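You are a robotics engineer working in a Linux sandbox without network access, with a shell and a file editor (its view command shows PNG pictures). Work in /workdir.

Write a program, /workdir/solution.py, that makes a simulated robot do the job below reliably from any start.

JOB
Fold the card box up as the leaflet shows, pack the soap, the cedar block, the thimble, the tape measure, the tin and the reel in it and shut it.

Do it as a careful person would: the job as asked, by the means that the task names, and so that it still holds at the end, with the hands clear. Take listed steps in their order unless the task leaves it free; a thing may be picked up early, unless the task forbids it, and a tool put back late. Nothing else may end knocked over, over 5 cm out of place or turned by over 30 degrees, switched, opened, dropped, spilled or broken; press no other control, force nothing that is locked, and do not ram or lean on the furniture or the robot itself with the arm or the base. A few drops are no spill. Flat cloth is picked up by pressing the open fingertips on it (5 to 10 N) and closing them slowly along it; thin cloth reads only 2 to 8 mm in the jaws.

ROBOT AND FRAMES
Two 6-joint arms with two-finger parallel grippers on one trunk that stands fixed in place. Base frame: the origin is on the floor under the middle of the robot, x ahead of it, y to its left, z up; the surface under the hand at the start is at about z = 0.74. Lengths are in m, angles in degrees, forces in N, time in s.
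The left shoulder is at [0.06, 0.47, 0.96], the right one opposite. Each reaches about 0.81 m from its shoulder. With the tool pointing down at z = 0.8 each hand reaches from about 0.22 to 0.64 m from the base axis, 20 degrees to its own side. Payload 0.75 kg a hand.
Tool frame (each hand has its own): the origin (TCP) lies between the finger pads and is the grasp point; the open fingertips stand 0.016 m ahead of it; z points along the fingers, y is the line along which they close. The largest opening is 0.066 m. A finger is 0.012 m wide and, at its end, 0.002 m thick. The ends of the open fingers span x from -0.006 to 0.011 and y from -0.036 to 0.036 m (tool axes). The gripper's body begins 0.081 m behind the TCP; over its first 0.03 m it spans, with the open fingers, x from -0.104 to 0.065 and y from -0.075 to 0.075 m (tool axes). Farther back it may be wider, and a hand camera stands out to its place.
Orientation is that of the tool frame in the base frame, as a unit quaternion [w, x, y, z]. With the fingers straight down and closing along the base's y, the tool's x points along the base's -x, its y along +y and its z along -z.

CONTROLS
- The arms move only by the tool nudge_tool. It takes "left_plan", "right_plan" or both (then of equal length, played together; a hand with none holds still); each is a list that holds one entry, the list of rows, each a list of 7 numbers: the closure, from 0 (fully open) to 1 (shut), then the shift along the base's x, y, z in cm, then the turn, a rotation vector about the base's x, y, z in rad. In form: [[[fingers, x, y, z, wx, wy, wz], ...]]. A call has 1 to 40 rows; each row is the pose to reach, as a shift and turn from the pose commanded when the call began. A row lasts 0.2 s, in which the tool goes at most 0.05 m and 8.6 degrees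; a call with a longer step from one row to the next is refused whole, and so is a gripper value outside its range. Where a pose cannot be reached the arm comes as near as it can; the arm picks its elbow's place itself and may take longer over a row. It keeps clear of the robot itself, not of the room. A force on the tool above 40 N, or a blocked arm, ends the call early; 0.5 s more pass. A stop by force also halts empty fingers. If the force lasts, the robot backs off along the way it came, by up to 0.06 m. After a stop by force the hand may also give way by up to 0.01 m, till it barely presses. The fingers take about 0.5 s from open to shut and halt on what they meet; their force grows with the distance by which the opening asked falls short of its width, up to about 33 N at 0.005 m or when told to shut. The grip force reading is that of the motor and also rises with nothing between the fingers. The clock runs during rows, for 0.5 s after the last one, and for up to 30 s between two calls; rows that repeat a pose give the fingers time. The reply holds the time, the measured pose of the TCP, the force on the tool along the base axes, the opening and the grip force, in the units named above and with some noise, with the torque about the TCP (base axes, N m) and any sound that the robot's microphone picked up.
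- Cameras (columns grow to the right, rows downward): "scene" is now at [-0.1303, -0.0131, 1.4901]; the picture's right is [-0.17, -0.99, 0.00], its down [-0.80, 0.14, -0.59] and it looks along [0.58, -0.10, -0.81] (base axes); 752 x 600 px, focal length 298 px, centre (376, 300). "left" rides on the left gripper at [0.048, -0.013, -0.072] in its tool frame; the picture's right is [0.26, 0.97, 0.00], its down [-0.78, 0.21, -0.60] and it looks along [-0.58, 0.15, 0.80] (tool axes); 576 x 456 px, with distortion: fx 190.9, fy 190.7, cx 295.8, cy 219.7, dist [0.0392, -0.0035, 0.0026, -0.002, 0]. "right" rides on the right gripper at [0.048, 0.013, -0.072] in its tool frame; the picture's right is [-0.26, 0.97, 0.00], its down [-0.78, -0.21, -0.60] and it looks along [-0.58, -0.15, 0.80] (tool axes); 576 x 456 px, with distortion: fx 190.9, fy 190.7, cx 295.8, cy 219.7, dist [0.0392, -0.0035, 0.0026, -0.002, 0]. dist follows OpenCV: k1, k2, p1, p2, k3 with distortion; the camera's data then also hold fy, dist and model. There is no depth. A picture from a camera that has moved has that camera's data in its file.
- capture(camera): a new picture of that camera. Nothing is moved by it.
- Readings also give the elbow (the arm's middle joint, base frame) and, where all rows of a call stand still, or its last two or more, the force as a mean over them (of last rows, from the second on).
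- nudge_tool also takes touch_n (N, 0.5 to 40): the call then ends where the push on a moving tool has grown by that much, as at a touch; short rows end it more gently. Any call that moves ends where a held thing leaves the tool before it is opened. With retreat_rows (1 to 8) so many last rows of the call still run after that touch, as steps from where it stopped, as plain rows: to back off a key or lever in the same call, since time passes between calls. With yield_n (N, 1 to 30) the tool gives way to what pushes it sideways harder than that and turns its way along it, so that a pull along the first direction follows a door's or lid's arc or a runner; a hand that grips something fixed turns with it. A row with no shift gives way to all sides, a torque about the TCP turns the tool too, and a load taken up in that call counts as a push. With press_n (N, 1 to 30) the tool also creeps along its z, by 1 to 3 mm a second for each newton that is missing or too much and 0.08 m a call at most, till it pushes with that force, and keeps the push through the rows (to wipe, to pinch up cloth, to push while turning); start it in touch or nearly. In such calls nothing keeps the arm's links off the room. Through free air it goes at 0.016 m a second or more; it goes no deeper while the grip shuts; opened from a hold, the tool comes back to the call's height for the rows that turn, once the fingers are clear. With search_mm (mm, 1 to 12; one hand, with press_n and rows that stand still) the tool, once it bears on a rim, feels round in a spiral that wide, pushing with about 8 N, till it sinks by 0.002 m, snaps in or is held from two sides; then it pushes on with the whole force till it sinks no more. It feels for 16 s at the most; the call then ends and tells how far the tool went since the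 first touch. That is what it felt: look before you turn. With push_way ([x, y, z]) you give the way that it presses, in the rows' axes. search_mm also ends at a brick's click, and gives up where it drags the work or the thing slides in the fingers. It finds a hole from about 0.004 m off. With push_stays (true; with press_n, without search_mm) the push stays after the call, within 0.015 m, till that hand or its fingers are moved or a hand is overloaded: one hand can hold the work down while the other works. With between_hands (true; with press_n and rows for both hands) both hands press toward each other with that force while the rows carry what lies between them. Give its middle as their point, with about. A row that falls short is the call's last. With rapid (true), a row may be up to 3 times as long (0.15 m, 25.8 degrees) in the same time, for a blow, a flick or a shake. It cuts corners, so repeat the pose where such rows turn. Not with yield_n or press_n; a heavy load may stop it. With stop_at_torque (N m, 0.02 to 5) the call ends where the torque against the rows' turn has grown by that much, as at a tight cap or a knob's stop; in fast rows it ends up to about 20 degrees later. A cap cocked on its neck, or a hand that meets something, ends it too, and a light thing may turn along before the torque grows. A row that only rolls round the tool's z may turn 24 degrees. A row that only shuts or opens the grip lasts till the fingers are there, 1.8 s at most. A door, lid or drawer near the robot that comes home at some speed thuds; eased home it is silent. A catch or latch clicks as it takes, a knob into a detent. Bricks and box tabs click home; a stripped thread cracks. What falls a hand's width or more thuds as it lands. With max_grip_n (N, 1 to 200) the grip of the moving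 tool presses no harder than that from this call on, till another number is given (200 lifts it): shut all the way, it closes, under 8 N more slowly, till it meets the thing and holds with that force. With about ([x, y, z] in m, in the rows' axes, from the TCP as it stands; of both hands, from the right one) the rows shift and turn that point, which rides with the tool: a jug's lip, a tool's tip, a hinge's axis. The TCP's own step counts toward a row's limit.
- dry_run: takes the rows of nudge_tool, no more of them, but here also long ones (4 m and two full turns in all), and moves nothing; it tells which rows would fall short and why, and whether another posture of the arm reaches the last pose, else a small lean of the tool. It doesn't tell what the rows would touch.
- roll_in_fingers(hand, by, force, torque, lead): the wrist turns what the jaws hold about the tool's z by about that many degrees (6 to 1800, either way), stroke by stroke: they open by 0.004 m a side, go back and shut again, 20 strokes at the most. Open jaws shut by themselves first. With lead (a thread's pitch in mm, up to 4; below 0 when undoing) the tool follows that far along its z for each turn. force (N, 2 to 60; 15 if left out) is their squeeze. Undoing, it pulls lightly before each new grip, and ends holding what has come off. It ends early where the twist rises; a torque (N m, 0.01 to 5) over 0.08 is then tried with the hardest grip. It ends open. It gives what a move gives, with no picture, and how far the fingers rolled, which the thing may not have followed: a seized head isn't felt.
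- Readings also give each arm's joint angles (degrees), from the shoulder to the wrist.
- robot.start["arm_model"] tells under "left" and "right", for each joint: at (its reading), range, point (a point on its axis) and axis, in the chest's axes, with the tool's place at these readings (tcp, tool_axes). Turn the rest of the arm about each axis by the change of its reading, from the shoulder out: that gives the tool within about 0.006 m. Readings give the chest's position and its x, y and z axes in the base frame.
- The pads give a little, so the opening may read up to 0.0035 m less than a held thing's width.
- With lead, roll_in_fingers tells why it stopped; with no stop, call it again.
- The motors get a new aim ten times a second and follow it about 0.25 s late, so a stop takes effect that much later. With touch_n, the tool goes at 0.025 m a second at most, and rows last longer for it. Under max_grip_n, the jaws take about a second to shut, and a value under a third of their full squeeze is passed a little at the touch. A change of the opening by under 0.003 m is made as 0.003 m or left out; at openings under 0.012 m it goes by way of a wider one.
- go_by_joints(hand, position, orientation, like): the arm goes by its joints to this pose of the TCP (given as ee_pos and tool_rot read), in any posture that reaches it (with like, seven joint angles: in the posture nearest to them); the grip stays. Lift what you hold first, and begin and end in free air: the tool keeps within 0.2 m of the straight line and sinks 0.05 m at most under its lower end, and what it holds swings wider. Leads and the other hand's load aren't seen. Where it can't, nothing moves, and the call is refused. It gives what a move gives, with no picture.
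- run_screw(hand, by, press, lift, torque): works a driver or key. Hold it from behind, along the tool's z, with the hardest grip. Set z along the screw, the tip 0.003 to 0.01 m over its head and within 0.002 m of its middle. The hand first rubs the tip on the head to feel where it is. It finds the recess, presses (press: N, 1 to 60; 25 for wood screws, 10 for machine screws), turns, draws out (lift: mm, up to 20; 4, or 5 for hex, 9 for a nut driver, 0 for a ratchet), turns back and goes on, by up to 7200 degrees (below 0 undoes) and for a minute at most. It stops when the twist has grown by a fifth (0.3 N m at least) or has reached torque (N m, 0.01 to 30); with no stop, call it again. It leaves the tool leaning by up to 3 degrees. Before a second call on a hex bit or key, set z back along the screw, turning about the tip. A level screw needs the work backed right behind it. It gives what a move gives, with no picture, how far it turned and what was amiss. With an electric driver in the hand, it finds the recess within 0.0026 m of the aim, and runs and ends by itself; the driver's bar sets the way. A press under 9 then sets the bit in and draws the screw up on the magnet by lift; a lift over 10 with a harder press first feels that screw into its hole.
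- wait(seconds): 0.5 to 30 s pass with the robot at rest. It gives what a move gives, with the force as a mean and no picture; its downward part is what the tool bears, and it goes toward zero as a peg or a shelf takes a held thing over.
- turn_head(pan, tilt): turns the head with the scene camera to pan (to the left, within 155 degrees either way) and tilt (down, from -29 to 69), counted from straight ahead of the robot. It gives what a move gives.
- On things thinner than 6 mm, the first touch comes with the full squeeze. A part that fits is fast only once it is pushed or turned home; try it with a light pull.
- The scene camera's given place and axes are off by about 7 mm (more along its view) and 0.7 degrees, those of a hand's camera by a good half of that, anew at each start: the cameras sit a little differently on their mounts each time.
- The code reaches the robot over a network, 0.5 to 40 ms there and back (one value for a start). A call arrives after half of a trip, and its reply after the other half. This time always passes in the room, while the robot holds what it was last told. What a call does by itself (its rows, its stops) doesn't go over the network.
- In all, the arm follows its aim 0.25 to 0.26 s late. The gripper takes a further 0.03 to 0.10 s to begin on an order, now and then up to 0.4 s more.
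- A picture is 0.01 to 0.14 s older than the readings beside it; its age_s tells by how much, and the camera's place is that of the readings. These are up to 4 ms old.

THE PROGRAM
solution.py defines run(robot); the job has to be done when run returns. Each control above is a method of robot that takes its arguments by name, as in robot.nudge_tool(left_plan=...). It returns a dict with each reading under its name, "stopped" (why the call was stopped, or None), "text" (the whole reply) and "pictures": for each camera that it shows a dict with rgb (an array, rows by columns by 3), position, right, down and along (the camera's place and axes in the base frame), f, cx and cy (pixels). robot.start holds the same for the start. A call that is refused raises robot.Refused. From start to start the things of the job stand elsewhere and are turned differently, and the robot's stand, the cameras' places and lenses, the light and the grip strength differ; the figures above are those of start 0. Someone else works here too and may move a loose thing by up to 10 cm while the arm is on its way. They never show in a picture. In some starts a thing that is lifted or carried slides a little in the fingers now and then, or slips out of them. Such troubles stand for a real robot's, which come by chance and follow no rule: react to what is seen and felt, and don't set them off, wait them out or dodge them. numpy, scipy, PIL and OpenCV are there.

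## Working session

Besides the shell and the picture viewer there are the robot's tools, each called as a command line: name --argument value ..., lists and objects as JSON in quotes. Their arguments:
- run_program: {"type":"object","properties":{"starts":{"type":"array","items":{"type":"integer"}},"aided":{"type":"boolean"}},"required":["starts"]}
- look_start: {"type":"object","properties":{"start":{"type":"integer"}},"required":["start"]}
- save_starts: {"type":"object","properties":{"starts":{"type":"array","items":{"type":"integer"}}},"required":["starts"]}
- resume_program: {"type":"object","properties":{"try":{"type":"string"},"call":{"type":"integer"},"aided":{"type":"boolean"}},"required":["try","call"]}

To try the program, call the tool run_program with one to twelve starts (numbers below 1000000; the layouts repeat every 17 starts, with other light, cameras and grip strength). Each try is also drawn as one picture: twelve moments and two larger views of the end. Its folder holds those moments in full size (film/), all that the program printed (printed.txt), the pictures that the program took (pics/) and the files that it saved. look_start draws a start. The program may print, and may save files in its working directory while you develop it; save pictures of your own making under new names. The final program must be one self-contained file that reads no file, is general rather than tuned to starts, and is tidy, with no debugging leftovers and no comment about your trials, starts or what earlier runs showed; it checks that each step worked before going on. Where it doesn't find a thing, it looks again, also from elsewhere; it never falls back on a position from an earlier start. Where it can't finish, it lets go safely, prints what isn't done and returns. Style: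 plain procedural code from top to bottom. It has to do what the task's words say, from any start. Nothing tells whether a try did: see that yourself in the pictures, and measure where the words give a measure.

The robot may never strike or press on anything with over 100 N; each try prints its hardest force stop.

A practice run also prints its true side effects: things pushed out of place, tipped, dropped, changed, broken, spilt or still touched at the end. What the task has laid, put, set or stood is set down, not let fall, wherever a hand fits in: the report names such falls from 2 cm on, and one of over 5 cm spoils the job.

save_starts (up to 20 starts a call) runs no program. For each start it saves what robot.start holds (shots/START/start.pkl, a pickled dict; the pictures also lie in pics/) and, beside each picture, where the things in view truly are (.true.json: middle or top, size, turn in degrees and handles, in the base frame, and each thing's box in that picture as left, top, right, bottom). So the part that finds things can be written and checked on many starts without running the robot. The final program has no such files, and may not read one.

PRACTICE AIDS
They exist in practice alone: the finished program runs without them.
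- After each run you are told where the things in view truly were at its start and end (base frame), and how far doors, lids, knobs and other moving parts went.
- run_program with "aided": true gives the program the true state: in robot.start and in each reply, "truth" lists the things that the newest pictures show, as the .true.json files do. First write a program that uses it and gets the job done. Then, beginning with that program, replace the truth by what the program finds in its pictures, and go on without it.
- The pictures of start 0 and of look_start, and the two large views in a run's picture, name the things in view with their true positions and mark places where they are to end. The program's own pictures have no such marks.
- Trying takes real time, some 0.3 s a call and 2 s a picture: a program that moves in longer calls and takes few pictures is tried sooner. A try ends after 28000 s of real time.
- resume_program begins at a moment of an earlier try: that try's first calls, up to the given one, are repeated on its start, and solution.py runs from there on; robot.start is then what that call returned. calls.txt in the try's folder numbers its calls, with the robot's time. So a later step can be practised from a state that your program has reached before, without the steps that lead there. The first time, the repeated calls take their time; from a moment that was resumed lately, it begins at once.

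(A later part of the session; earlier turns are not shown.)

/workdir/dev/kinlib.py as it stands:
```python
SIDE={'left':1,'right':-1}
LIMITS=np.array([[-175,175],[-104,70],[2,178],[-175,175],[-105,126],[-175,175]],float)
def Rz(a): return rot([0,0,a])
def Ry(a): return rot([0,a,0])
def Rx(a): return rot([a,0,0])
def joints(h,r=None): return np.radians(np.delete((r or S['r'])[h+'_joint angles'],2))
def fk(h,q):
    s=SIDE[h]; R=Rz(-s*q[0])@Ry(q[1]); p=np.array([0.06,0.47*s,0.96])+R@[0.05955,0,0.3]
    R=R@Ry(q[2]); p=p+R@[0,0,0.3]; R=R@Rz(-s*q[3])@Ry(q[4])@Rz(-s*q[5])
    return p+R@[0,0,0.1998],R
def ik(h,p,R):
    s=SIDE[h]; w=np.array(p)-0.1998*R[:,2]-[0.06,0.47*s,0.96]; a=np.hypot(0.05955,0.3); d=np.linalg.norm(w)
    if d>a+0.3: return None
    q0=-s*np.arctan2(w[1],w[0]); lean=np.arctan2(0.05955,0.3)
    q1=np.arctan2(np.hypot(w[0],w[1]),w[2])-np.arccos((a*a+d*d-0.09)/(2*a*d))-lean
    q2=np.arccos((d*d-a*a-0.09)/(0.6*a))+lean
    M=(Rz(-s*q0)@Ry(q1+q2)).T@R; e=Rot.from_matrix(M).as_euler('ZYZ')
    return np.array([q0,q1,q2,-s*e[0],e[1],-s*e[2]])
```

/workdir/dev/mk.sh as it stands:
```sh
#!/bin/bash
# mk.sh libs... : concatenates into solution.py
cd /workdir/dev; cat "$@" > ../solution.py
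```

View /workdir/dev/v.png

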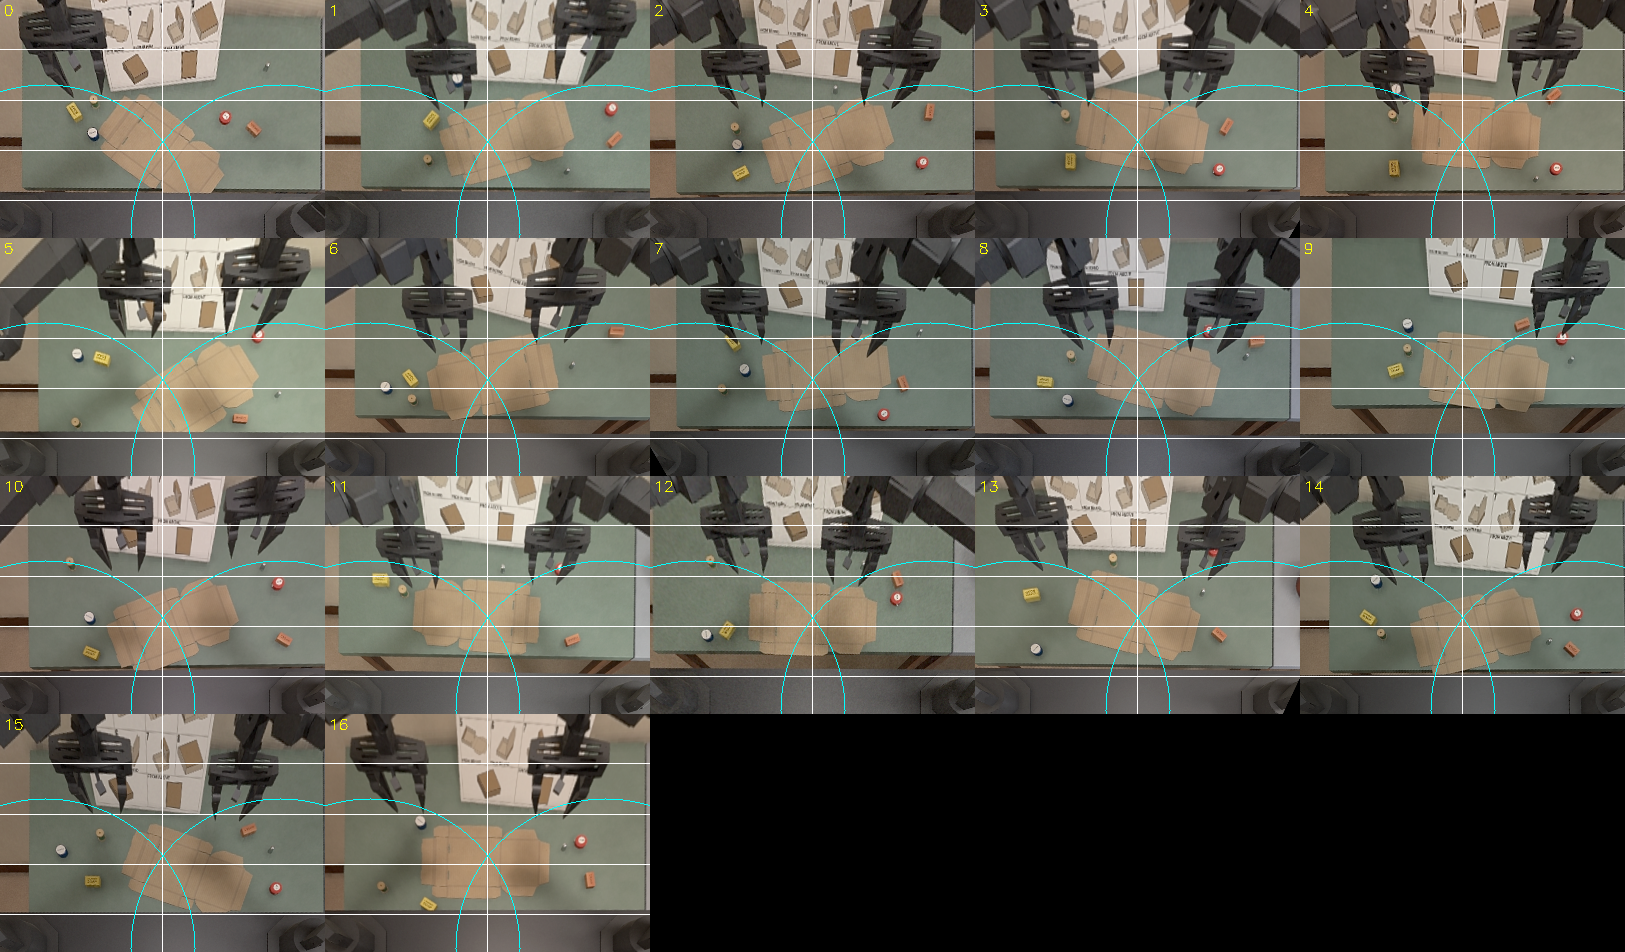

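```bash
cd /workdir
cat > dev/ctl.py <<'EOF'
import numpy as np, pickle, cv2
from scipy.spatial.transform import Rotation as Rot
np.set_printoptions(precision=4,suppress=True,linewidth=170)
S={}
LOG=[]
SIDE={'left':1,'right':-1}
LIMITS=np.radians([[-175,175],[-104,70],[2,178],[-175,175],[-105,126],[-175,175]])
FRICTION=np.radians([.30,.62,.47,.19,.14,.26])
STIFF=np.array([190,390,390,90,140,50.])
TIP=np.array([0.003,0,0.016])
TABLE=0.74
def unit(v): v=np.asarray(v,float); return v/np.linalg.norm(v)
def rot(v): return cv2.Rodrigues(np.asarray(v,float))[0]
def rvec(R): return Rot.from_matrix(R).as_rotvec()
def Rz(a): c,s=np.cos(a),np.sin(a); return np.array([[c,-s,0],[s,c,0],[0,0,1]])
def Ry(a): c,s=np.cos(a),np.sin(a); return np.array([[c,0,s],[0,1,0],[-s,0,c]])
def Rx(a): c,s=np.cos(a),np.sin(a); return np.array([[1,0,0],[0,c,-s],[0,s,c]])
def quat(R):
    x,y,z,w=Rot.from_matrix(R).as_quat(); return [w,x,y,z]
def mat(q): return Rot.from_quat([q[1],q[2],q[3],q[0]]).as_matrix()
def frame(z,x):
    z=unit(z); x=np.asarray(x,float); x=unit(x-z*(x@z)); return np.c_[x,np.cross(z,x),z]
def chain(h,q):
    s=SIDE[h]; R0=Rz(-s*q[0]); R1=R0@Ry(q[1]); R2=R1@Ry(q[2]); R3=R2@Rz(-s*q[3]); R=R3@Ry(q[4])@Rz(-s*q[5])
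    sh=np.array([0.06,0.47*s,0.96]); el=sh+R1@[0.05955,0,0.3]; wr=el+0.3*R2[:,2]
    return wr+0.1998*R[:,2],R,np.array([sh,sh,el,wr,wr,wr]),np.array([[0,0,-s],R0[:,1],R0[:,1],-s*R2[:,2],R3[:,1],-s*R[:,2]])
def fk(h,q): return chain(h,q)[:2]
def ik(h,p,R):
    s=SIDE[h]; w=np.array(p)-0.1998*R[:,2]-[0.06,0.47*s,0.96]; a=np.hypot(0.05955,0.3); d=np.linalg.norm(w)
    if d>a+0.3: return None
    q0=-s*np.arctan2(w[1],w[0]); lean=np.arctan2(0.05955,0.3)
    q1=np.arctan2(np.hypot(w[0],w[1]),w[2])-np.arccos((a*a+d*d-0.09)/(2*a*d))-lean
    q2=np.arccos((d*d-a*a-0.09)/(0.6*a))+lean
    M=(Rz(-s*q0)@Ry(q1+q2)).T@R
    return np.array([q0,q1,q2,-s*np.arctan2(M[1,2],M[0,2]),np.arccos(np.clip(M[2,2],-1,1)),-s*np.arctan2(M[2,1],-M[2,0])])
def sag(h,q):
    p,R,pts,ax=chain(h,q); t=ax@np.cross(R[:,2],[0,0,-1.]); ua,fa=np.sin(q[1]+.196),np.sin(q[1]+q[2])
    return np.radians([0,.88*ua+.62*fa+.17*t[1],.6*fa+.1*t[2],.48*t[3],.28*t[4],0])
def log(*a):
    S['f'].write(' '.join(str(x) for x in a)+'\n'); S['f'].flush()
def call(name,**k):
    r=getattr(S['robot'],name)(**k); S['n']+=1
    if 'clock' in r and 'left_ee_pos' in r: S['r']=r
    for t in r.get('truth',[]): S['T'][t['name']]=t
    if r.get('stopped'): log('STOP',S['n'],r['stopped'])
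    for l in r['text'].split('\n'):
        if l.split(':')[0].split('_')[0] not in('clock','left','right','chest position','chest axes','head pan, tilt','taken','truth') and 'allow a turn' not in l: log('   !',S['n'],l[:250])
    return r
def read(h,r=None): r=r or S['r']; return np.array(r[h+'_ee_pos']),mat(r[h+'_tool_rot'])
def joints(h,r=None):
    q=ik(h,*read(h,r)); a=np.radians(np.delete((r or S['r'])[h+'_joint angles'],2))
    return a if q is None or np.abs(q-a).max()>.01 else q
def force(h): return np.array(S['r'][h+'_force'])
def here(h):
    p,R=fk(h,joints(h)+S['dq'][h]); return p+R@TIP,R
def wanted(h,p,R):
    q=ik(h,p-R@TIP,R)
    if q is None: raise ValueError(f'out of reach {h} {p} {R[:,2]}')
    return q-S['dq'][h]
def command(h,q,f):
    p,R,pts,ax=chain(h,q)
    c=q-sag(h,q)+FRICTION*S['way'][h]+S['bias'][h]+np.cross(ax,p+R@TIP-pts)@f/STIFF
    if np.any(c<LIMITS[:,0]+.02) or np.any(c>LIMITS[:,1]-.02): raise ValueError(f'joint limit {h} {np.degrees(c)}')
    return c
def begin(robot):
    S.update(robot=robot,r=robot.start,f=open('log.txt','w'),n=0,T={t['name']:t for t in robot.start.get('truth',[])})
    for k in('cmd','aim','way','bias','dq','q'): S[k]={h:np.zeros(6) for h in SIDE}
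def jump(h,p,R,g=None):
    q=wanted(h,p,R); S['way'][h]=np.zeros(6); S['bias'][h]=np.zeros(6); c=command(h,q,np.zeros(3)); pc,Rc=fk(h,c)
    call('go_by_joints',hand=h,position=list(map(float,pc)),orientation=quat(Rc),like=list(map(float,np.degrees(np.insert(c,2,0)))))
    S['cmd'][h]=c; S['q'][h]=q; S['aim'][h]=(np.array(p,float),R,round(1-S['r'][h+'_grip_width']/.066,2) if g is None else g,np.zeros(3))
def send(rows,**k):
    """rows: hand -> list of (joint command, grip)"""
    N=len(next(iter(rows.values())))
    for a in range(0,N,40):
        kw={}
        for h in rows:
            p0,R0=fk(h,S['cmd'][h]); plan=[]
            for c,g in rows[h][a:a+40]:
                p,R=fk(h,c); plan.append([float(g),*map(float,100*(p-p0)),*map(float,rvec(R@R0.T))])
            kw[h+'_plan']=[plan]; S['cmd'][h]=c
        r=call('nudge_tool',**kw,**k)
        if r['stopped']: break
    return r
def move(paths,step=0.02,turn=6,hold=0,**k):
    """paths: hand -> list of (tip, R, grip, force); None keeps a value"""
    rows={h:[] for h in paths}
    for i in range(max(len(v) for v in paths.values())):
        cur=dict(S['aim']); nxt={}
        for h in paths:
            w=tuple(paths[h][min(i,len(paths[h])-1)])+(None,)*3
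            nxt[h]=tuple(cur[h][j] if w[j] is None else np.array(w[j],float) for j in range(4))
        n=max(1,*[int(np.ceil(max(np.linalg.norm(nxt[h][0]-cur[h][0])/step,np.degrees(np.linalg.norm(rvec(nxt[h][1]@cur[h][1].T)))/turn,np.linalg.norm(nxt[h][3]-cur[h][3])/4)-1e-6)) for h in paths])
        for h in paths:
            w=rvec(nxt[h][1]@cur[h][1].T)
            for t in np.arange(1,n+1)/n:
                q=wanted(h,cur[h][0]+t*(nxt[h][0]-cur[h][0]),rot(t*w)@cur[h][1])
                S['way'][h]=np.clip(S['way'][h]+(q-S['q'][h])/0.002,-1,1); S['q'][h]=q
                rows[h].append((command(h,q,cur[h][3]+t*(nxt[h][3]-cur[h][3])),cur[h][2]+t*(nxt[h][2]-cur[h][2])))
            S['aim'][h]=nxt[h]
    for h in paths: rows[h]+=[rows[h][-1]]*hold
    return send(rows,**k)
def go(h,p=None,R=None,g=None,f=None,**k): return move({h:[(p,R,g,f)]},**k)
def rel(h,d,**k): return go(h,S['aim'][h][0]+d,**k)
def settle(*hs,tol=0.0015,tries=4):
    for _ in range(tries):
        rows={}
        for h in hs:
            if np.linalg.norm(here(h)[0]-S['aim'][h][0])<tol: continue
            e=S['q'][h]-joints(h); act=np.abs(e)>np.radians([.08,.08,.1,.3,.25,.6])
            flip=act&(e*S['way'][h]<0.5*np.abs(e))
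            S['way'][h]=np.where(flip,np.sign(e),S['way'][h]); S['bias'][h]=np.clip(S['bias'][h]+np.where(act&~flip,e,0),-FRICTION,FRICTION)
            rows[h]=[(command(h,S['q'][h],S['aim'][h][3]),S['aim'][h][2])]
        if not rows: break
        send(rows)
    for h in hs: S['bias'][h]=S['bias'][h]*0.5
def snap(cam,tag=''):
    r=call('capture',camera=cam); p=r['pictures'][cam]
    LOG.append(dict(cam=cam,tag=tag,n=S['n'],pic=p,r={k:v for k,v in S['r'].items() if k not in('pictures','text','truth')},truth=r.get('truth')))
    return p
def status(h,tag=''):
    p,R=here(h); c,C=S['aim'][h][:2]; B=S.get('box',(np.zeros(3),np.eye(3)))
    log(S['n'],tag,h[0],'tip',np.round(1000*B[1].T@(p-B[0]),1),'err',np.round(1000*B[1].T@(p-c),1),'F',np.round(B[1].T@force(h),1),'w',S['r'][h+'_grip_width'])
def angles(tag='',cams=('scene',)):
    A={}
    for c in cams:
        snap(c,tag); A.update({t['name']:t for t in LOG[-1]['truth']})
    b=A.get('card box',{})
    log(S['n'],tag,'|','; '.join('%s %.0f'%(''.join(w[0] if w in('left','right') else w for w in n[9:].split()),t['now']) for n,t in sorted(A.items()) if 'now' in t and 'card' in n),'|',b.get('centre'),b.get('yaw'),b.get('tilt'))
def truebox():
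    b=S['T']['card box']; S['box']=(np.array([*b['centre'][:2],TABLE]),Rz(np.radians(b['yaw'])))
def W(*p): return S['box'][0]+S['box'][1]@np.array(p,float)
def V(*v): return S['box'][1]@np.array(v,float)
def end():
    pickle.dump(LOG,open('log.pkl','wb'))
DQ7={'left':np.radians([0.49,0.27,-0.09,-0.63,-0.77,0.17]),'right':np.radians([-0.91,-0.32,0.41,2.54,-0.38,1.16])}
EOF
cat > dev/e4.py <<'EOF'
def run(robot):
    begin(robot); S['dq']=DQ7; truebox()
    try: work()
    except ValueError as e: log('ERR',e)
    end()
def work():
    L,R_='left','right'
    RR=frame(V(0,-.8,-1),V(0,1,0)); RL=frame(V(-.15,.6,-1),V(0,-1,0))
    jump(R_,W(0,.12,.15),RR); jump(L,W(.13,-.06,.15),RL)
    o=RL[:,1]*np.sign(RL[:,1]@V(1,0,0))*.033
    move({R_:[(W(-0.02,.07,.012),None,0)],L:[(W(.155,-.03,.012)-o,None,0)]}); status(L); status(R_)
    settle(L,R_); status(L); status(R_)
    move({R_:[(W(-0.02,.07,.005),None,None,[0,0,-8])],L:[(W(.155,-.03,.002)-o,None,None,[0,0,-3])]},step=.003); status(L); status(R_); log(S['box'][1].T@(here(L)[0]+o-S['box'][0]))
    go(L,W(.145,-.03,.002)-o,f=V(-3,0,-2),step=.003); status(L); angles('touch',['left'])
    for a in (10,25,50,90):
        t=np.radians(a); r=.048 if a<30 else .042
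        go(L,W(.0965+r*np.cos(t),-.03,.002+(r-.008)*np.sin(t))-o,f=V(-3 if a<30 else 0,0,0),step=.003); status(L); angles(a,['left','scene'])
    for top in(90,110,130,150):
        for a in range(90,top+1,10):
            t=np.radians(a); go(L,W(.0965+.038*np.cos(t)+.002*np.sin(t),-.03,.004+.038*np.sin(t)-.002*np.cos(t))-o,step=.004)
        status(L); angles(top,['left','scene'])
        move({L:[(W(.0965,-.03,.04)-o,),(W(.135,-.03,.04)-o,)]},step=.01); angles('free',['left','scene'])
    call('wait',seconds=20); angles('later',['left','scene'])
EOF
dev/mk.sh ctl.py e4.py
```

```text
(no output)
```

run_program --starts '[7]' --aided true

```text
start 7: the program ran to its end; ended at 67 s after 61 calls; force stops 0; side effects: care box is still touched; picture: runs/008_start7/film.png
truly, at the start (base frame, m): card box middle [0.451, 0.01, 0.741], turned -174.0 degrees; soap middle [0.57, 0.316, 0.75], turned -145.0 degrees; card box inside top [0.451, 0.009, 0.743], turned -174.0 degrees; cedar block middle [0.404, -0.362, 0.749], turned -159.0 degrees; thimble middle [0.612, -0.432, 0.751], turned -69.0 degrees; tape measure middle [0.283, -0.286, 0.748], turned -47.0 degrees; tin middle [0.456, 0.268, 0.749], turned 136.0 degrees; reel middle [0.378, 0.354, 0.752], turned -112.0 degrees; card box inner wall middle [0.434, 0.17, 0.741], turned to 0.0 degrees (shut 90.0, open 0.0); card box wall top middle [0.437, 0.143, 0.741], turned to -0.0 degrees (shut 90.0, open 0.0); card box front wall middle [0.44, 0.116, 0.741], turned to -0.0 degrees (shut 90.0, open 0.0); card box right front ear middle [0.32, 0.104, 0.741], turned to -0.0 degrees (shut 90.0, open 0.0); card box right side middle [0.331, -0.003, 0.741], turned to 0.0 degrees (shut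 90.0, open 0.0); card box left front ear middle [0.559, 0.13, 0.741], turned to -0.0 degrees (shut 90.0, open 0.0); card box right back ear middle [0.343, -0.107, 0.741], turned to 0.0 degrees (shut 90.0, open 0.0); card box left side middle [0.571, 0.024, 0.741], turned to 0.0 degrees (shut 90.0, open 0.0)
truly, at the end (base frame, m): card box middle [0.453, 0.012, 0.741], turned -174.0 degrees; soap middle [0.57, 0.316, 0.75], turned -145.0 degrees; card box inside top [0.454, 0.01, 0.743], turned -174.0 degrees; cedar block middle [0.404, -0.362, 0.749], turned -159.0 degrees; tape measure middle [0.283, -0.286, 0.748], turned -47.0 degrees; tin middle [0.456, 0.268, 0.749], turned 136.0 degrees; reel middle [0.378, 0.354, 0.752], turned -112.0 degrees; card box back wall middle [0.465, -0.093, 0.741], turned to 0.0 degrees (shut 90.0, open 0.0); card box right side middle [0.333, -0.001, 0.742], turned to 1.3 degrees (shut 90.0, open 0.0); card box right front ear middle [0.322, 0.106, 0.742], turned to -0.0 degrees (shut 90.0, open 0.0); card box left back ear middle [0.584, -0.08, 0.742], turned to 0.0 degrees (shut 90.0, open 0.0); card box left side middle [0.573, 0.024, 0.742], turned to 0.0 degrees (shut 90.0, open 0.0); card box lid middle [0.475, -0.193, 0.741], turned to -0.0 degrees (shut 90.0, open 0.0); card box front wall middle [0.442, 0.117, 0.742], turned to -0.0 degrees (shut 90.0, open 0.0); card box right back ear middle [0.345, -0.105, 0.742], turned to 0.0 degrees (shut 90.0, open 0.0); card box wall top middle [0.439, 0.144, 0.741], turned to 0.0 degrees (shut 90.0, open 0.0)
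truly, parts that move: card box inner wall turns from 90 (shut) to 0 (open) degrees: 0 at the start, 0 to 0 on the way, 0 at the end; card box wall top turns from 90 (shut) to 0 (open) degrees: -0 at the start, -0 to -0 on the way, 0 at the end; card box front wall turns from 90 (shut) to 0 (open) degrees: -0 at the start, -0 to -0 on the way, -0 at the end; card box right front ear turns from 90 (shut) to 0 (open) degrees: -0 at the start, -0 to -0 on the way, -0 at the end; card box right side turns from 90 (shut) to 0 (open) degrees: 0 at the start, 0 to 1.4 on the way, 1.3 at the end; card box left front ear turns from 90 (shut) to 0 (open) degrees: -0 at the start, -0 to -0 on the way, -0 at the end; card box right back ear turns from 90 (shut) to 0 (open) degrees: 0 at the start, 0 to 0 on the way, 0 at the end; card box left side turns from 90 (shut) to 0 (open) degrees: 0 at the start, 0 to 0 on the way, 0 at the end
```

```bash
cd /workdir; cat $(ls -d runs/* | tail -1)/log.txt;  python3 dev/sheet.py - scene 4 1.6 250,220,500,400 :12
```

```text
3  l tip [122.4 -28.   18.1] err [0.1 2.  1.2] F [ 0.7 -1.3  1.3] w 0.0659
3  r tip [-20.   69.4  16.7] err [-0.  -0.6  4.7] F [3.8 1.  1.6] w 0.0659
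7  l tip [122.3 -30.2  15.6] err [-0.  -0.2 -1.3] F [-0.   0.7  0. ] w 0.0659
7  r tip [-21.   70.7  10.5] err [-1.   0.7 -1.5] F [ 1.2  0.3 -1.1] w 0.0659
8  l tip [123.  -31.4   7.5] err [ 0.7 -1.4  0.6] F [ 3.  -5.6  7.3] w 0.0659
8  r tip [-22.5  71.1   6.9] err [-2.5  1.1  1.9] F [4.7 2.6 8.2] w 0.0659
[ 0.1557 -0.0314  0.0026]
9  l tip [119.  -27.9   7.5] err [6.7 2.1 0.6] F [ 4.5 -1.6  3.3] w 0.0659
10 touch | backwall 0; frontwall 0; lbackear 0; lside 0; lid -0; rbackear 0; rfrontear 0; rside 0 | [0.451, 0.011, 0.741] -174.0 0
11  l tip [106.9 -29.   14.5] err [-4.2  1.   0.6] F [-0.1  0.2 -1.4] w 0.0659
13 10 | backwall 0; frontwall -0; lbackear 0; lside 0; lid -0; rbackear 0; rfrontear 0; rside 1; walltop -0 | [0.452, 0.011, 0.741] -174.0 0
14  l tip [102.4 -30.9  24.9] err [-5.  -0.9  1.1] F [ 1.3  0.5 -1.6] w 0.0659
16 25 | backwall 0; frontwall -0; lbackear 0; lside 0; lid -0; rbackear 0; rfrontear 0; rside 1; walltop -0 | [0.452, 0.011, 0.741] -174.0 0
17  l tip [ 89.7 -28.6  33.6] err [-1.1  1.4  0.7] F [ 0.4 -0.7 -1.1] w 0.0659
19 50 | backwall 0; frontwall -0; lbackear 0; lside 0; lid -0; rbackear 0; rfrontear 0; rside 1; walltop -0 | [0.452, 0.011, 0.741] -174.0 0
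20  l tip [ 63.5 -29.8  42.1] err [-0.4  0.2  1.2] F [ 2.  -1.7  1.1] w 0.0659
22 90 | backwall 0; frontwall -0; innerwall -0; lbackear 0; lside 0; lid -0; rbackear 0; rfrontear 0; rside 1; walltop -0 | [0.452, 0.011, 0.741] -174.0 0
23  l tip [ 66.7 -30.4  46.2] err [ 0.9 -0.4 -0.7] F [-2.2  1.6 -2.2] w 0.0659
25 90 | backwall 0; frontwall -0; innerwall -0; lbackear 0; lside 0; lid -0; rbackear 0; rfrontear 0; rside 1; walltop -0 | [0.452, 0.011, 0.741] -174.0 0
28 free | backwall 0; frontwall -0; lbackear 0; llidwing 0; lside 0; lid -0; rbackear 0; rfrontear 0; rside 1; walltop -0 | [0.453, 0.011, 0.741] -174.0 0
31  l tip [ 51.7 -30.4  45.3] err [-1.  -0.4 -0. ] F [ 1.5 -1.7  0.5] w 0.0659
33 110 | backwall 0; frontwall -0; lbackear 0; lside 0; lid -0; rbackear 0; rfrontear 0; rside 1; walltop -0 | [0.453, 0.011, 0.741] -174.0 0
36 free | backwall 0; frontwall -0; lbackear 0; llidwing 0; lside 0; lid -0; rbackear 0; rfrontear 0; rside 1; walltop 0 | [0.453, 0.011, 0.741] -174.0 0
41  l tip [ 41.1 -30.5  39.9] err [ 0.1 -0.5  0.6] F [ 1.7 -1.9  0.1] w 0.0659
43 130 | backwall 0; frontwall -0; innerwall 0; lbackear 0; lside 0; lid -0; rfrontear 0; rside 1; walltop 0 | [0.453, 0.011, 0.741] -174.0 0
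46 free | backwall 0; frontwall -0; lbackear 0; llidwing 0; lside 0; lid -0; rbackear 0; rfrontear 0; rside 1; walltop 0 | [0.453, 0.011, 0.741] -174.0 0
53  l tip [ 31.2 -30.1  32.2] err [-0.8 -0.1  2.5] F [ 2.1 -1.6  1.1] w 0.0659
55 150 | backwall 0; frontwall -0; innerwall 0; lbackear 0; lside 0; lid -0; rfrontear 0; rside 1; walltop 0 | [0.453, 0.012, 0.741] -174.0 0
58 free | backwall 0; frontwall -0; lbackear 0; llidwing 0; lside 0; lid -0; rbackear 0; rfrontear 0; rside 1; walltop 0 | [0.453, 0.012, 0.741] -174.0 0
61 later | backwall 0; frontwall -0; lbackear 0; lside 0; lid -0; rbackear 0; rfrontear -0; rside 1; walltop 0 | [0.453, 0.012, 0.741] -174.0 0
12 (1600, 864)
```

View /workdir/dev/v.png

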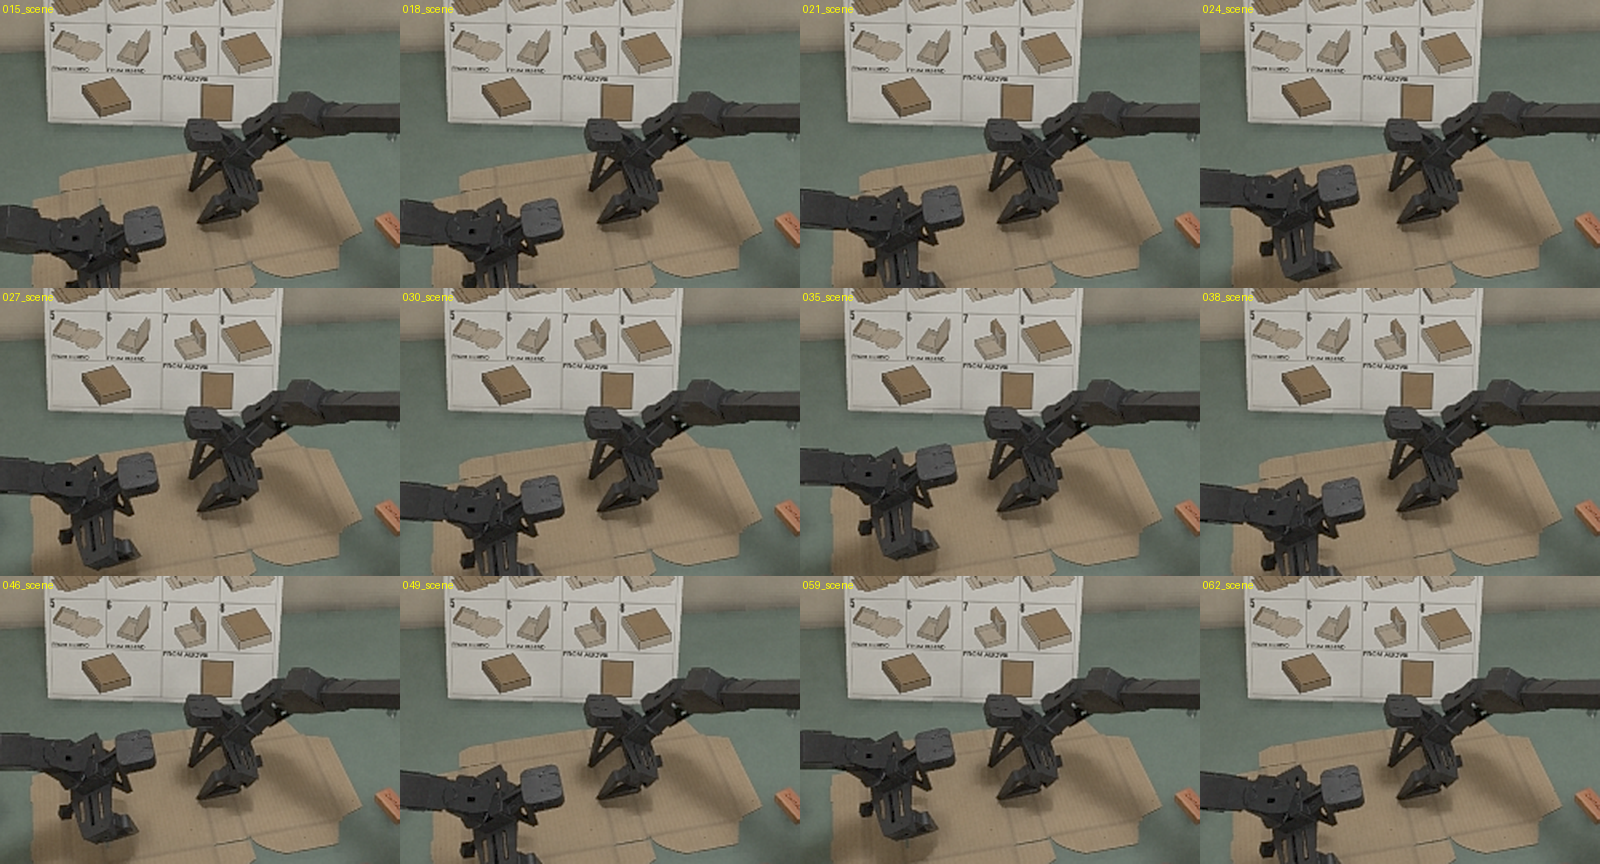

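```bash
cd /workdir; python3 dev/sheet.py - left 3 1.3 100,0,500,260 :3
```

```text
3 (1560, 338)
```

View /workdir/dev/v.png

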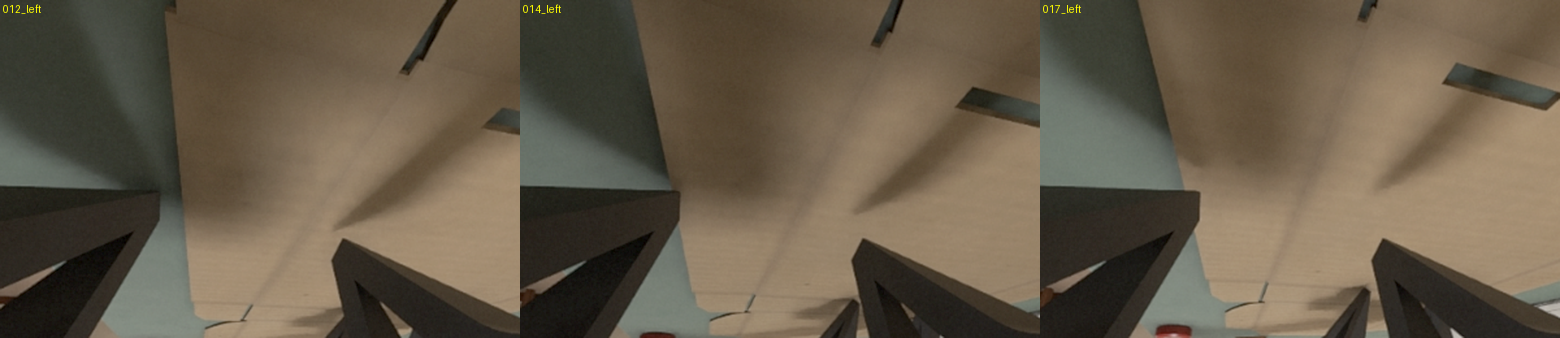

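```bash
cd /workdir; python3 - <<'EOF'
s=open('dev/e4.py').read()
a=s.index("    go(L,W(.145"); b=s.index("    for top in")
s=s[:a]+'''    go(L,W(.145,-.03,.002)-o,f=V(-3,0,-1),step=.003); status(L)
    go(L,f=V(-6,0,0)); status(L); 
    go(L,f=V(-9,0,0)); status(L); angles('touch',['left'])
    for a,f in ((6,7),(12,5),(25,3),(50,0),(90,0)):
        t=np.radians(a); r=.048 if a<30 else .042
        go(L,W(.0965+r*np.cos(t),-.03,.002+(r-.008)*np.sin(t))-o,f=V(-f,0,0),step=.002); status(L); angles(a,['left'])
'''+s[b:]
open('dev/e4.py','w').write(s)
s=open('dev/ctl.py').read()
s=s.replace("if 'now' in t and 'card' in n)","if 'now' in t and 'card' in n and abs(t['now'])>.5)")
open('dev/ctl.py','w').write(s)
EOF
dev/mk.sh ctl.py e4.py
```

```text
(no output)
```

run_program --starts '[7]' --aided true

```text
start 7: the program ran to its end; ended at 69 s after 58 calls; force stops 0; side effects: care box is still touched; picture: runs/009_start7/film.png
truly, at the start (base frame, m): card box middle [0.451, 0.01, 0.741], turned -174.0 degrees; soap middle [0.57, 0.316, 0.75], turned -145.0 degrees; card box inside top [0.451, 0.009, 0.743], turned -174.0 degrees; cedar block middle [0.404, -0.362, 0.749], turned -159.0 degrees; thimble middle [0.612, -0.432, 0.751], turned -69.0 degrees; tape measure middle [0.283, -0.286, 0.748], turned -47.0 degrees; tin middle [0.456, 0.268, 0.749], turned 136.0 degrees; reel middle [0.378, 0.354, 0.752], turned -112.0 degrees; card box inner wall middle [0.434, 0.17, 0.741], turned to 0.0 degrees (shut 90.0, open 0.0); card box wall top middle [0.437, 0.143, 0.741], turned to -0.0 degrees (shut 90.0, open 0.0); card box front wall middle [0.44, 0.116, 0.741], turned to -0.0 degrees (shut 90.0, open 0.0); card box right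 front ear middle [0.32, 0.104, 0.741], turned to -0.0 degrees (shut 90.0, open 0.0); card box right side middle [0.331, -0.003, 0.741], turned to 0.0 degrees (shut 90.0, open 0.0); card box left front ear middle [0.559, 0.13, 0.741], turned to -0.0 degrees (shut 90.0, open 0.0); card box right back ear middle [0.343, -0.107, 0.741], turned to 0.0 degrees (shut 90.0, open 0.0); card box left side middle [0.571, 0.024, 0.741], turned to 0.0 degrees (shut 90.0, open 0.0)
truly, at the end (base frame, m): card box middle [0.458, 0.009, 0.741], turned -176.0 degrees; soap middle [0.57, 0.316, 0.75], turned -145.0 degrees; card box inside top [0.458, 0.007, 0.743], turned -176.0 degrees; cedar block middle [0.404, -0.362, 0.749], turned -159.0 degrees; tape measure middle [0.283, -0.286, 0.748], turned -47.0 degrees; tin middle [0.456, 0.268, 0.749], turned 136.0 degrees; reel middle [0.378, 0.354, 0.752], turned -112.0 degrees; card box back wall middle [0.465, -0.096, 0.741], turned to 0.0 degrees (shut 90.0, open 0.0); card box right side middle [0.337, 0.0, 0.742], turned to 1.3 degrees (shut 90.0, open 0.0); card box right front ear middle [0.33, 0.108, 0.742], turned to -0.0 degrees (shut 90.0, open 0.0); card box left back ear middle [0.586, -0.087, 0.742], turned to 0.3 degrees (shut 90.0, open 0.0); card box left side middle [0.578, 0.018, 0.742], turned to 0.0 degrees (shut 90.0, open 0.0); card box lid middle [0.473, -0.197, 0.741], turned to -0.0 degrees (shut 90.0, open 0.0); card box right back ear middle [0.345, -0.104, 0.742], turned to 0.2 degrees (shut 90.0, open 0.0); card box front wall middle [0.45, 0.115, 0.742], turned to -0.0 degrees (shut 90.0, open 0.0); card box wall top middle [0.448, 0.142, 0.742], turned to -0.0 degrees (shut 90.0, open 0.0)
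truly, parts that move: card box inner wall turns from 90 (shut) to 0 (open) degrees: 0 at the start, 0 to 0 on the way, 0 at the end; card box wall top turns from 90 (shut) to 0 (open) degrees: -0 at the start, -0 to -0 on the way, -0 at the end; card box front wall turns from 90 (shut) to 0 (open) degrees: -0 at the start, -0 to -0 on the way, -0 at the end; card box right front ear turns from 90 (shut) to 0 (open) degrees: -0 at the start, -0 to -0 on the way, -0 at the end; card box right side turns from 90 (shut) to 0 (open) degrees: 0 at the start, 0 to 1.3 on the way, 1.3 at the end; card box left front ear turns from 90 (shut) to 0 (open) degrees: -0 at the start, -0 to -0 on the way, -0 at the end; card box right back ear turns from 90 (shut) to 0 (open) degrees: 0 at the start, 0 to 0.2 on the way, 0.2 at the end; card box left side turns from 90 (shut) to 0 (open) degrees: 0 at the start, 0 to 0 on the way, 0 at the end
```

```bash
cd /workdir; cat $(ls -d runs/* | tail -1)/log.txt;  python3 dev/sheet.py - left 4 1 100,0,500,260 :12
```

```text
3  l tip [122.7 -27.8  18.7] err [0.3 2.2 1.8] F [ 0.1 -1.2  1.1] w 0.0659
3  r tip [-19.9  69.7  16.8] err [ 0.1 -0.3  4.8] F [4.2 2.  2. ] w 0.0659
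4  l tip [122.7 -29.5  16.7] err [ 0.3  0.5 -0.2] F [-0.8  1.3  0.7] w 0.0659
4  r tip [-20.7  69.   11.8] err [-0.7 -1.  -0.2] F [4.3 1.4 1.9] w 0.0659
5  l tip [124.  -31.1   7.5] err [ 1.6 -1.1  0.6] F [ 3.3 -7.1  9.1] w 0.0659
5  r tip [-21.8  69.4   7.1] err [-1.8 -0.6  2.1] F [2.9 1.9 6.7] w 0.0659
[ 0.1566 -0.0311  0.0026]
6  l tip [117.3 -26.7   7.6] err [4.9 3.3 0.8] F [ 4.2 -4.4  2.7] w 0.0659
7  l tip [110.3 -27.5   8.3] err [-2.1  2.5  1.4] F [ 2.4 -1.3  0.6] w 0.0659
8  l tip [106.3 -29.9   8. ] err [-6.   0.1  1.1] F [ 4.5 -0.7  2.6] w 0.0659
9 touch |  | [0.456, 0.009, 0.741] -175.0 0
10  l tip [104.7 -30.4   9.2] err [-6.9 -0.4 -1.8] F [ 1.   0.1 -3.1] w 0.0659
11 6 | rside 1 | [0.457, 0.009, 0.741] -176.0 0
12  l tip [100.7 -28.7  18.3] err [-10.1   1.3   3.1] F [-1.7  0.6 -1.8] w 0.0659
13 12 | rside 1 | [0.457, 0.009, 0.741] -176.0 0
14  l tip [101.3 -29.8  25.7] err [-6.   0.2  1.9] F [ 1.   1.1 -1.3] w 0.0659
15 25 | rside 1 | [0.457, 0.009, 0.741] -176.0 0
16  l tip [ 91.2 -29.7  32.3] err [ 0.3  0.3 -0.7] F [ 0.4 -0.1 -2. ] w 0.0659
17 50 | rside 1 | [0.457, 0.009, 0.741] -176.0 0
18  l tip [ 63.6 -29.7  42.2] err [-0.3  0.3  1.3] F [ 1.5 -2.3  1.6] w 0.0659
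19 90 | rside 1 | [0.458, 0.009, 0.741] -176.0 0
20  l tip [ 67.1 -30.5  46. ] err [ 1.3 -0.5 -0.9] F [-1.1  1.  -1.7] w 0.0659
22 90 | rside 1 | [0.458, 0.009, 0.741] -176.0 0
25 free | rside 1 | [0.458, 0.009, 0.741] -176.0 0
28  l tip [ 51.6 -30.8  45.9] err [-1.2 -0.8  0.6] F [ 1.3 -1.3  1.7] w 0.0659
30 110 | rside 1 | [0.458, 0.009, 0.741] -176.0 0
33 free | rside 1 | [0.458, 0.009, 0.741] -176.0 0
38  l tip [ 41.4 -30.8  39.7] err [ 0.4 -0.8  0.4] F [ 2.1 -1.8  0.9] w 0.0659
40 130 | rside 1 | [0.458, 0.009, 0.741] -176.0 0
43 free | rside 1 | [0.458, 0.009, 0.741] -176.0 0
50  l tip [ 32.  -30.5  31.7] err [ 0.1 -0.5  2.1] F [ 1.4 -1.3  1.2] w 0.0659
52 150 | rside 1 | [0.458, 0.009, 0.741] -176.0 0
55 free | rside 1 | [0.458, 0.009, 0.741] -176.0 0
58 later | rside 1 | [0.458, 0.009, 0.741] -176.0 0
12 (1600, 780)
```

View /workdir/dev/v.png

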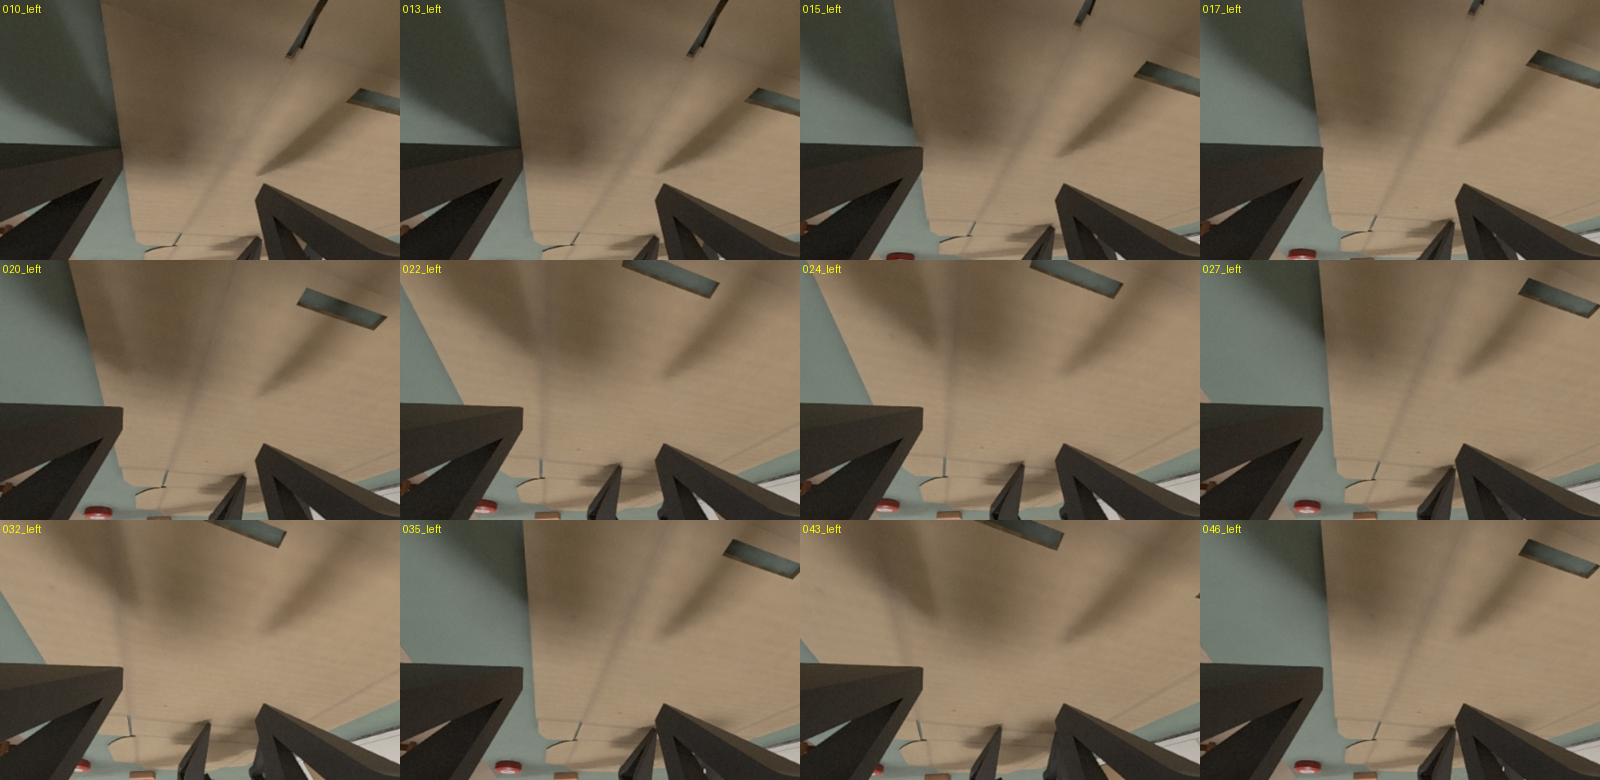

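```bash
cd /workdir; cat > dev/e5.py <<'EOF'
def run(robot):
    begin(robot); S['dq']=DQ7; truebox()
    try: work()
    except ValueError as e: log('ERR',e)
    end()
def ang(n): return S['T']['card box '+n]['now']
def work():
    L,R_='left','right'
    RR=frame(V(0,-.8,-1),V(0,1,0)); RL=frame(V(-.15,.6,-1),V(0,-1,0))
    jump(R_,W(0,.12,.15),RR); jump(L,W(.13,-.06,.15),RL)
    go(R_,W(0.0,.07,.012)); settle(R_); go(R_,W(0,.07,.005),f=[0,0,-18],step=.003); status(R_)
    for tx,ty,F in((.15,.6,9),(.15,.6,9),(.15,0,9),(.15,0,15),(.6,0,9),(1.0,0,9),(1.5,0,9)):
        if ang('right side')>12: break
        RL=frame(V(-tx,ty,-1),V(0,-1,0)); o=RL[:,1]*np.sign(RL[:,1]@V(1,0,0))*.033
        log('variant',tx,ty,F)
        move({L:[(W(.16,-.05,.05)-o,None,0,[0,0,0]),(W(.16,-.05,.05)-o,RL),(W(.153,-.05,.012)-o,)]}); settle(L)
        go(L,W(.153,-.05,.002)-o,f=[0,0,-2],step=.003)
        go(L,W(.145,-.05,.002)-o,f=V(-F,0,-2),step=.002); status(L); log('  outer',S['box'][1].T@(here(L)[0]+o-S['box'][0])); angles('touch',['left'])
        go(L,W(.145,-.05,.006)-o,f=V(-F,0,0),step=.001); log('  outer',S['box'][1].T@(here(L)[0]+o-S['box'][0])); angles('up',['left'])
        go(L,W(.145,-.05,.016)-o,f=V(-F*.6,0,0),step=.001); log('  outer',S['box'][1].T@(here(L)[0]+o-S['box'][0])); angles('up2',['left']); truebox()
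EOF
dev/mk.sh ctl.py e5.py
```

```text
(no output)
```

run_program --starts '[7]' --aided true

```text
start 7: the program ran to its end; ended at 82 s after 81 calls; force stops 0; side effects: care box is still touched; picture: runs/010_start7/film.png
truly, at the start (base frame, m): card box middle [0.451, 0.01, 0.741], turned -174.0 degrees; soap middle [0.57, 0.316, 0.75], turned -145.0 degrees; card box inside top [0.451, 0.009, 0.743], turned -174.0 degrees; cedar block middle [0.404, -0.362, 0.749], turned -159.0 degrees; thimble middle [0.612, -0.432, 0.751], turned -69.0 degrees; tape measure middle [0.283, -0.286, 0.748], turned -47.0 degrees; tin middle [0.456, 0.268, 0.749], turned 136.0 degrees; reel middle [0.378, 0.354, 0.752], turned -112.0 degrees; card box inner wall middle [0.434, 0.17, 0.741], turned to 0.0 degrees (shut 90.0, open 0.0); card box wall top middle [0.437, 0.143, 0.741], turned to -0.0 degrees (shut 90.0, open 0.0); card box front wall middle [0.44, 0.116, 0.741], turned to -0.0 degrees (shut 90.0, open 0.0); card box right front ear middle [0.32, 0.104, 0.741], turned to -0.0 degrees (shut 90.0, open 0.0); card box right side middle [0.331, -0.003, 0.741], turned to 0.0 degrees (shut 90.0, open 0.0); card box left front ear middle [0.559, 0.13, 0.741], turned to -0.0 degrees (shut 90.0, open 0.0); card box right back ear middle [0.343, -0.107, 0.741], turned to 0.0 degrees (shut 90.0, open 0.0); card box left side middle [0.571, 0.024, 0.741], turned to 0.0 degrees (shut 90.0, open 0.0)
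truly, at the end (base frame, m): card box middle [0.455, 0.013, 0.741], turned -175.0 degrees; soap middle [0.57, 0.316, 0.75], turned -145.0 degrees; card box inside top [0.455, 0.011, 0.743], turned -175.0 degrees; cedar block middle [0.404, -0.362, 0.749], turned -159.0 degrees; tape measure middle [0.283, -0.286, 0.748], turned -47.0 degrees; tin middle [0.456, 0.268, 0.749], turned 136.0 degrees; reel middle [0.378, 0.354, 0.752], turned -112.0 degrees; card box back wall middle [0.464, -0.093, 0.742], turned to 0.0 degrees (shut 90.0, open 0.0); card box right front ear middle [0.326, 0.11, 0.742], turned to -0.0 degrees (shut 90.0, open 0.0); card box right side middle [0.335, 0.003, 0.742], turned to 0.7 degrees (shut 90.0, open 0.0); card box right back ear middle [0.344, -0.102, 0.742], turned to 1.3 degrees (shut 90.0, open 0.0); card box left back ear middle [0.584, -0.082, 0.742], turned to 1.3 degrees (shut 90.0, open 0.0); card box lid middle [0.472, -0.193, 0.742], turned to -0.0 degrees (shut 90.0, open 0.0); card box left side middle [0.575, 0.023, 0.742], turned to 0.0 degrees (shut 90.0, open 0.0); card box right lid wing middle [0.362, -0.205, 0.742], turned to 0.0 degrees (shut 90.0, open 0.0); card box left lid wing middle [0.582, -0.187, 0.742], turned to 0.0 degrees (shut 90.0, open 0.0)
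truly, parts that move: card box inner wall turns from 90 (shut) to 0 (open) degrees: 0 at the start, 0 to 0 on the way, 0 at the end; card box wall top turns from 90 (shut) to 0 (open) degrees: -0 at the start, -0 to -0 on the way, -0 at the end; card box front wall turns from 90 (shut) to 0 (open) degrees: -0 at the start, -0 to 0.1 on the way, 0.1 at the end; card box right front ear turns from 90 (shut) to 0 (open) degrees: -0 at the start, -0 to -0 on the way, -0 at the end; card box right side turns from 90 (shut) to 0 (open) degrees: 0 at the start, 0 to 2.5 on the way, 0.7 at the end; card box left front ear turns from 90 (shut) to 0 (open) degrees: -0 at the start, -0 to -0 on the way, -0 at the end; card box right back ear turns from 90 (shut) to 0 (open) degrees: 0 at the start, 0 to 1.4 on the way, 1.3 at the end; card box left side turns from 90 (shut) to 0 (open) degrees: 0 at the start, 0 to 0 on the way, 0 at the end
```

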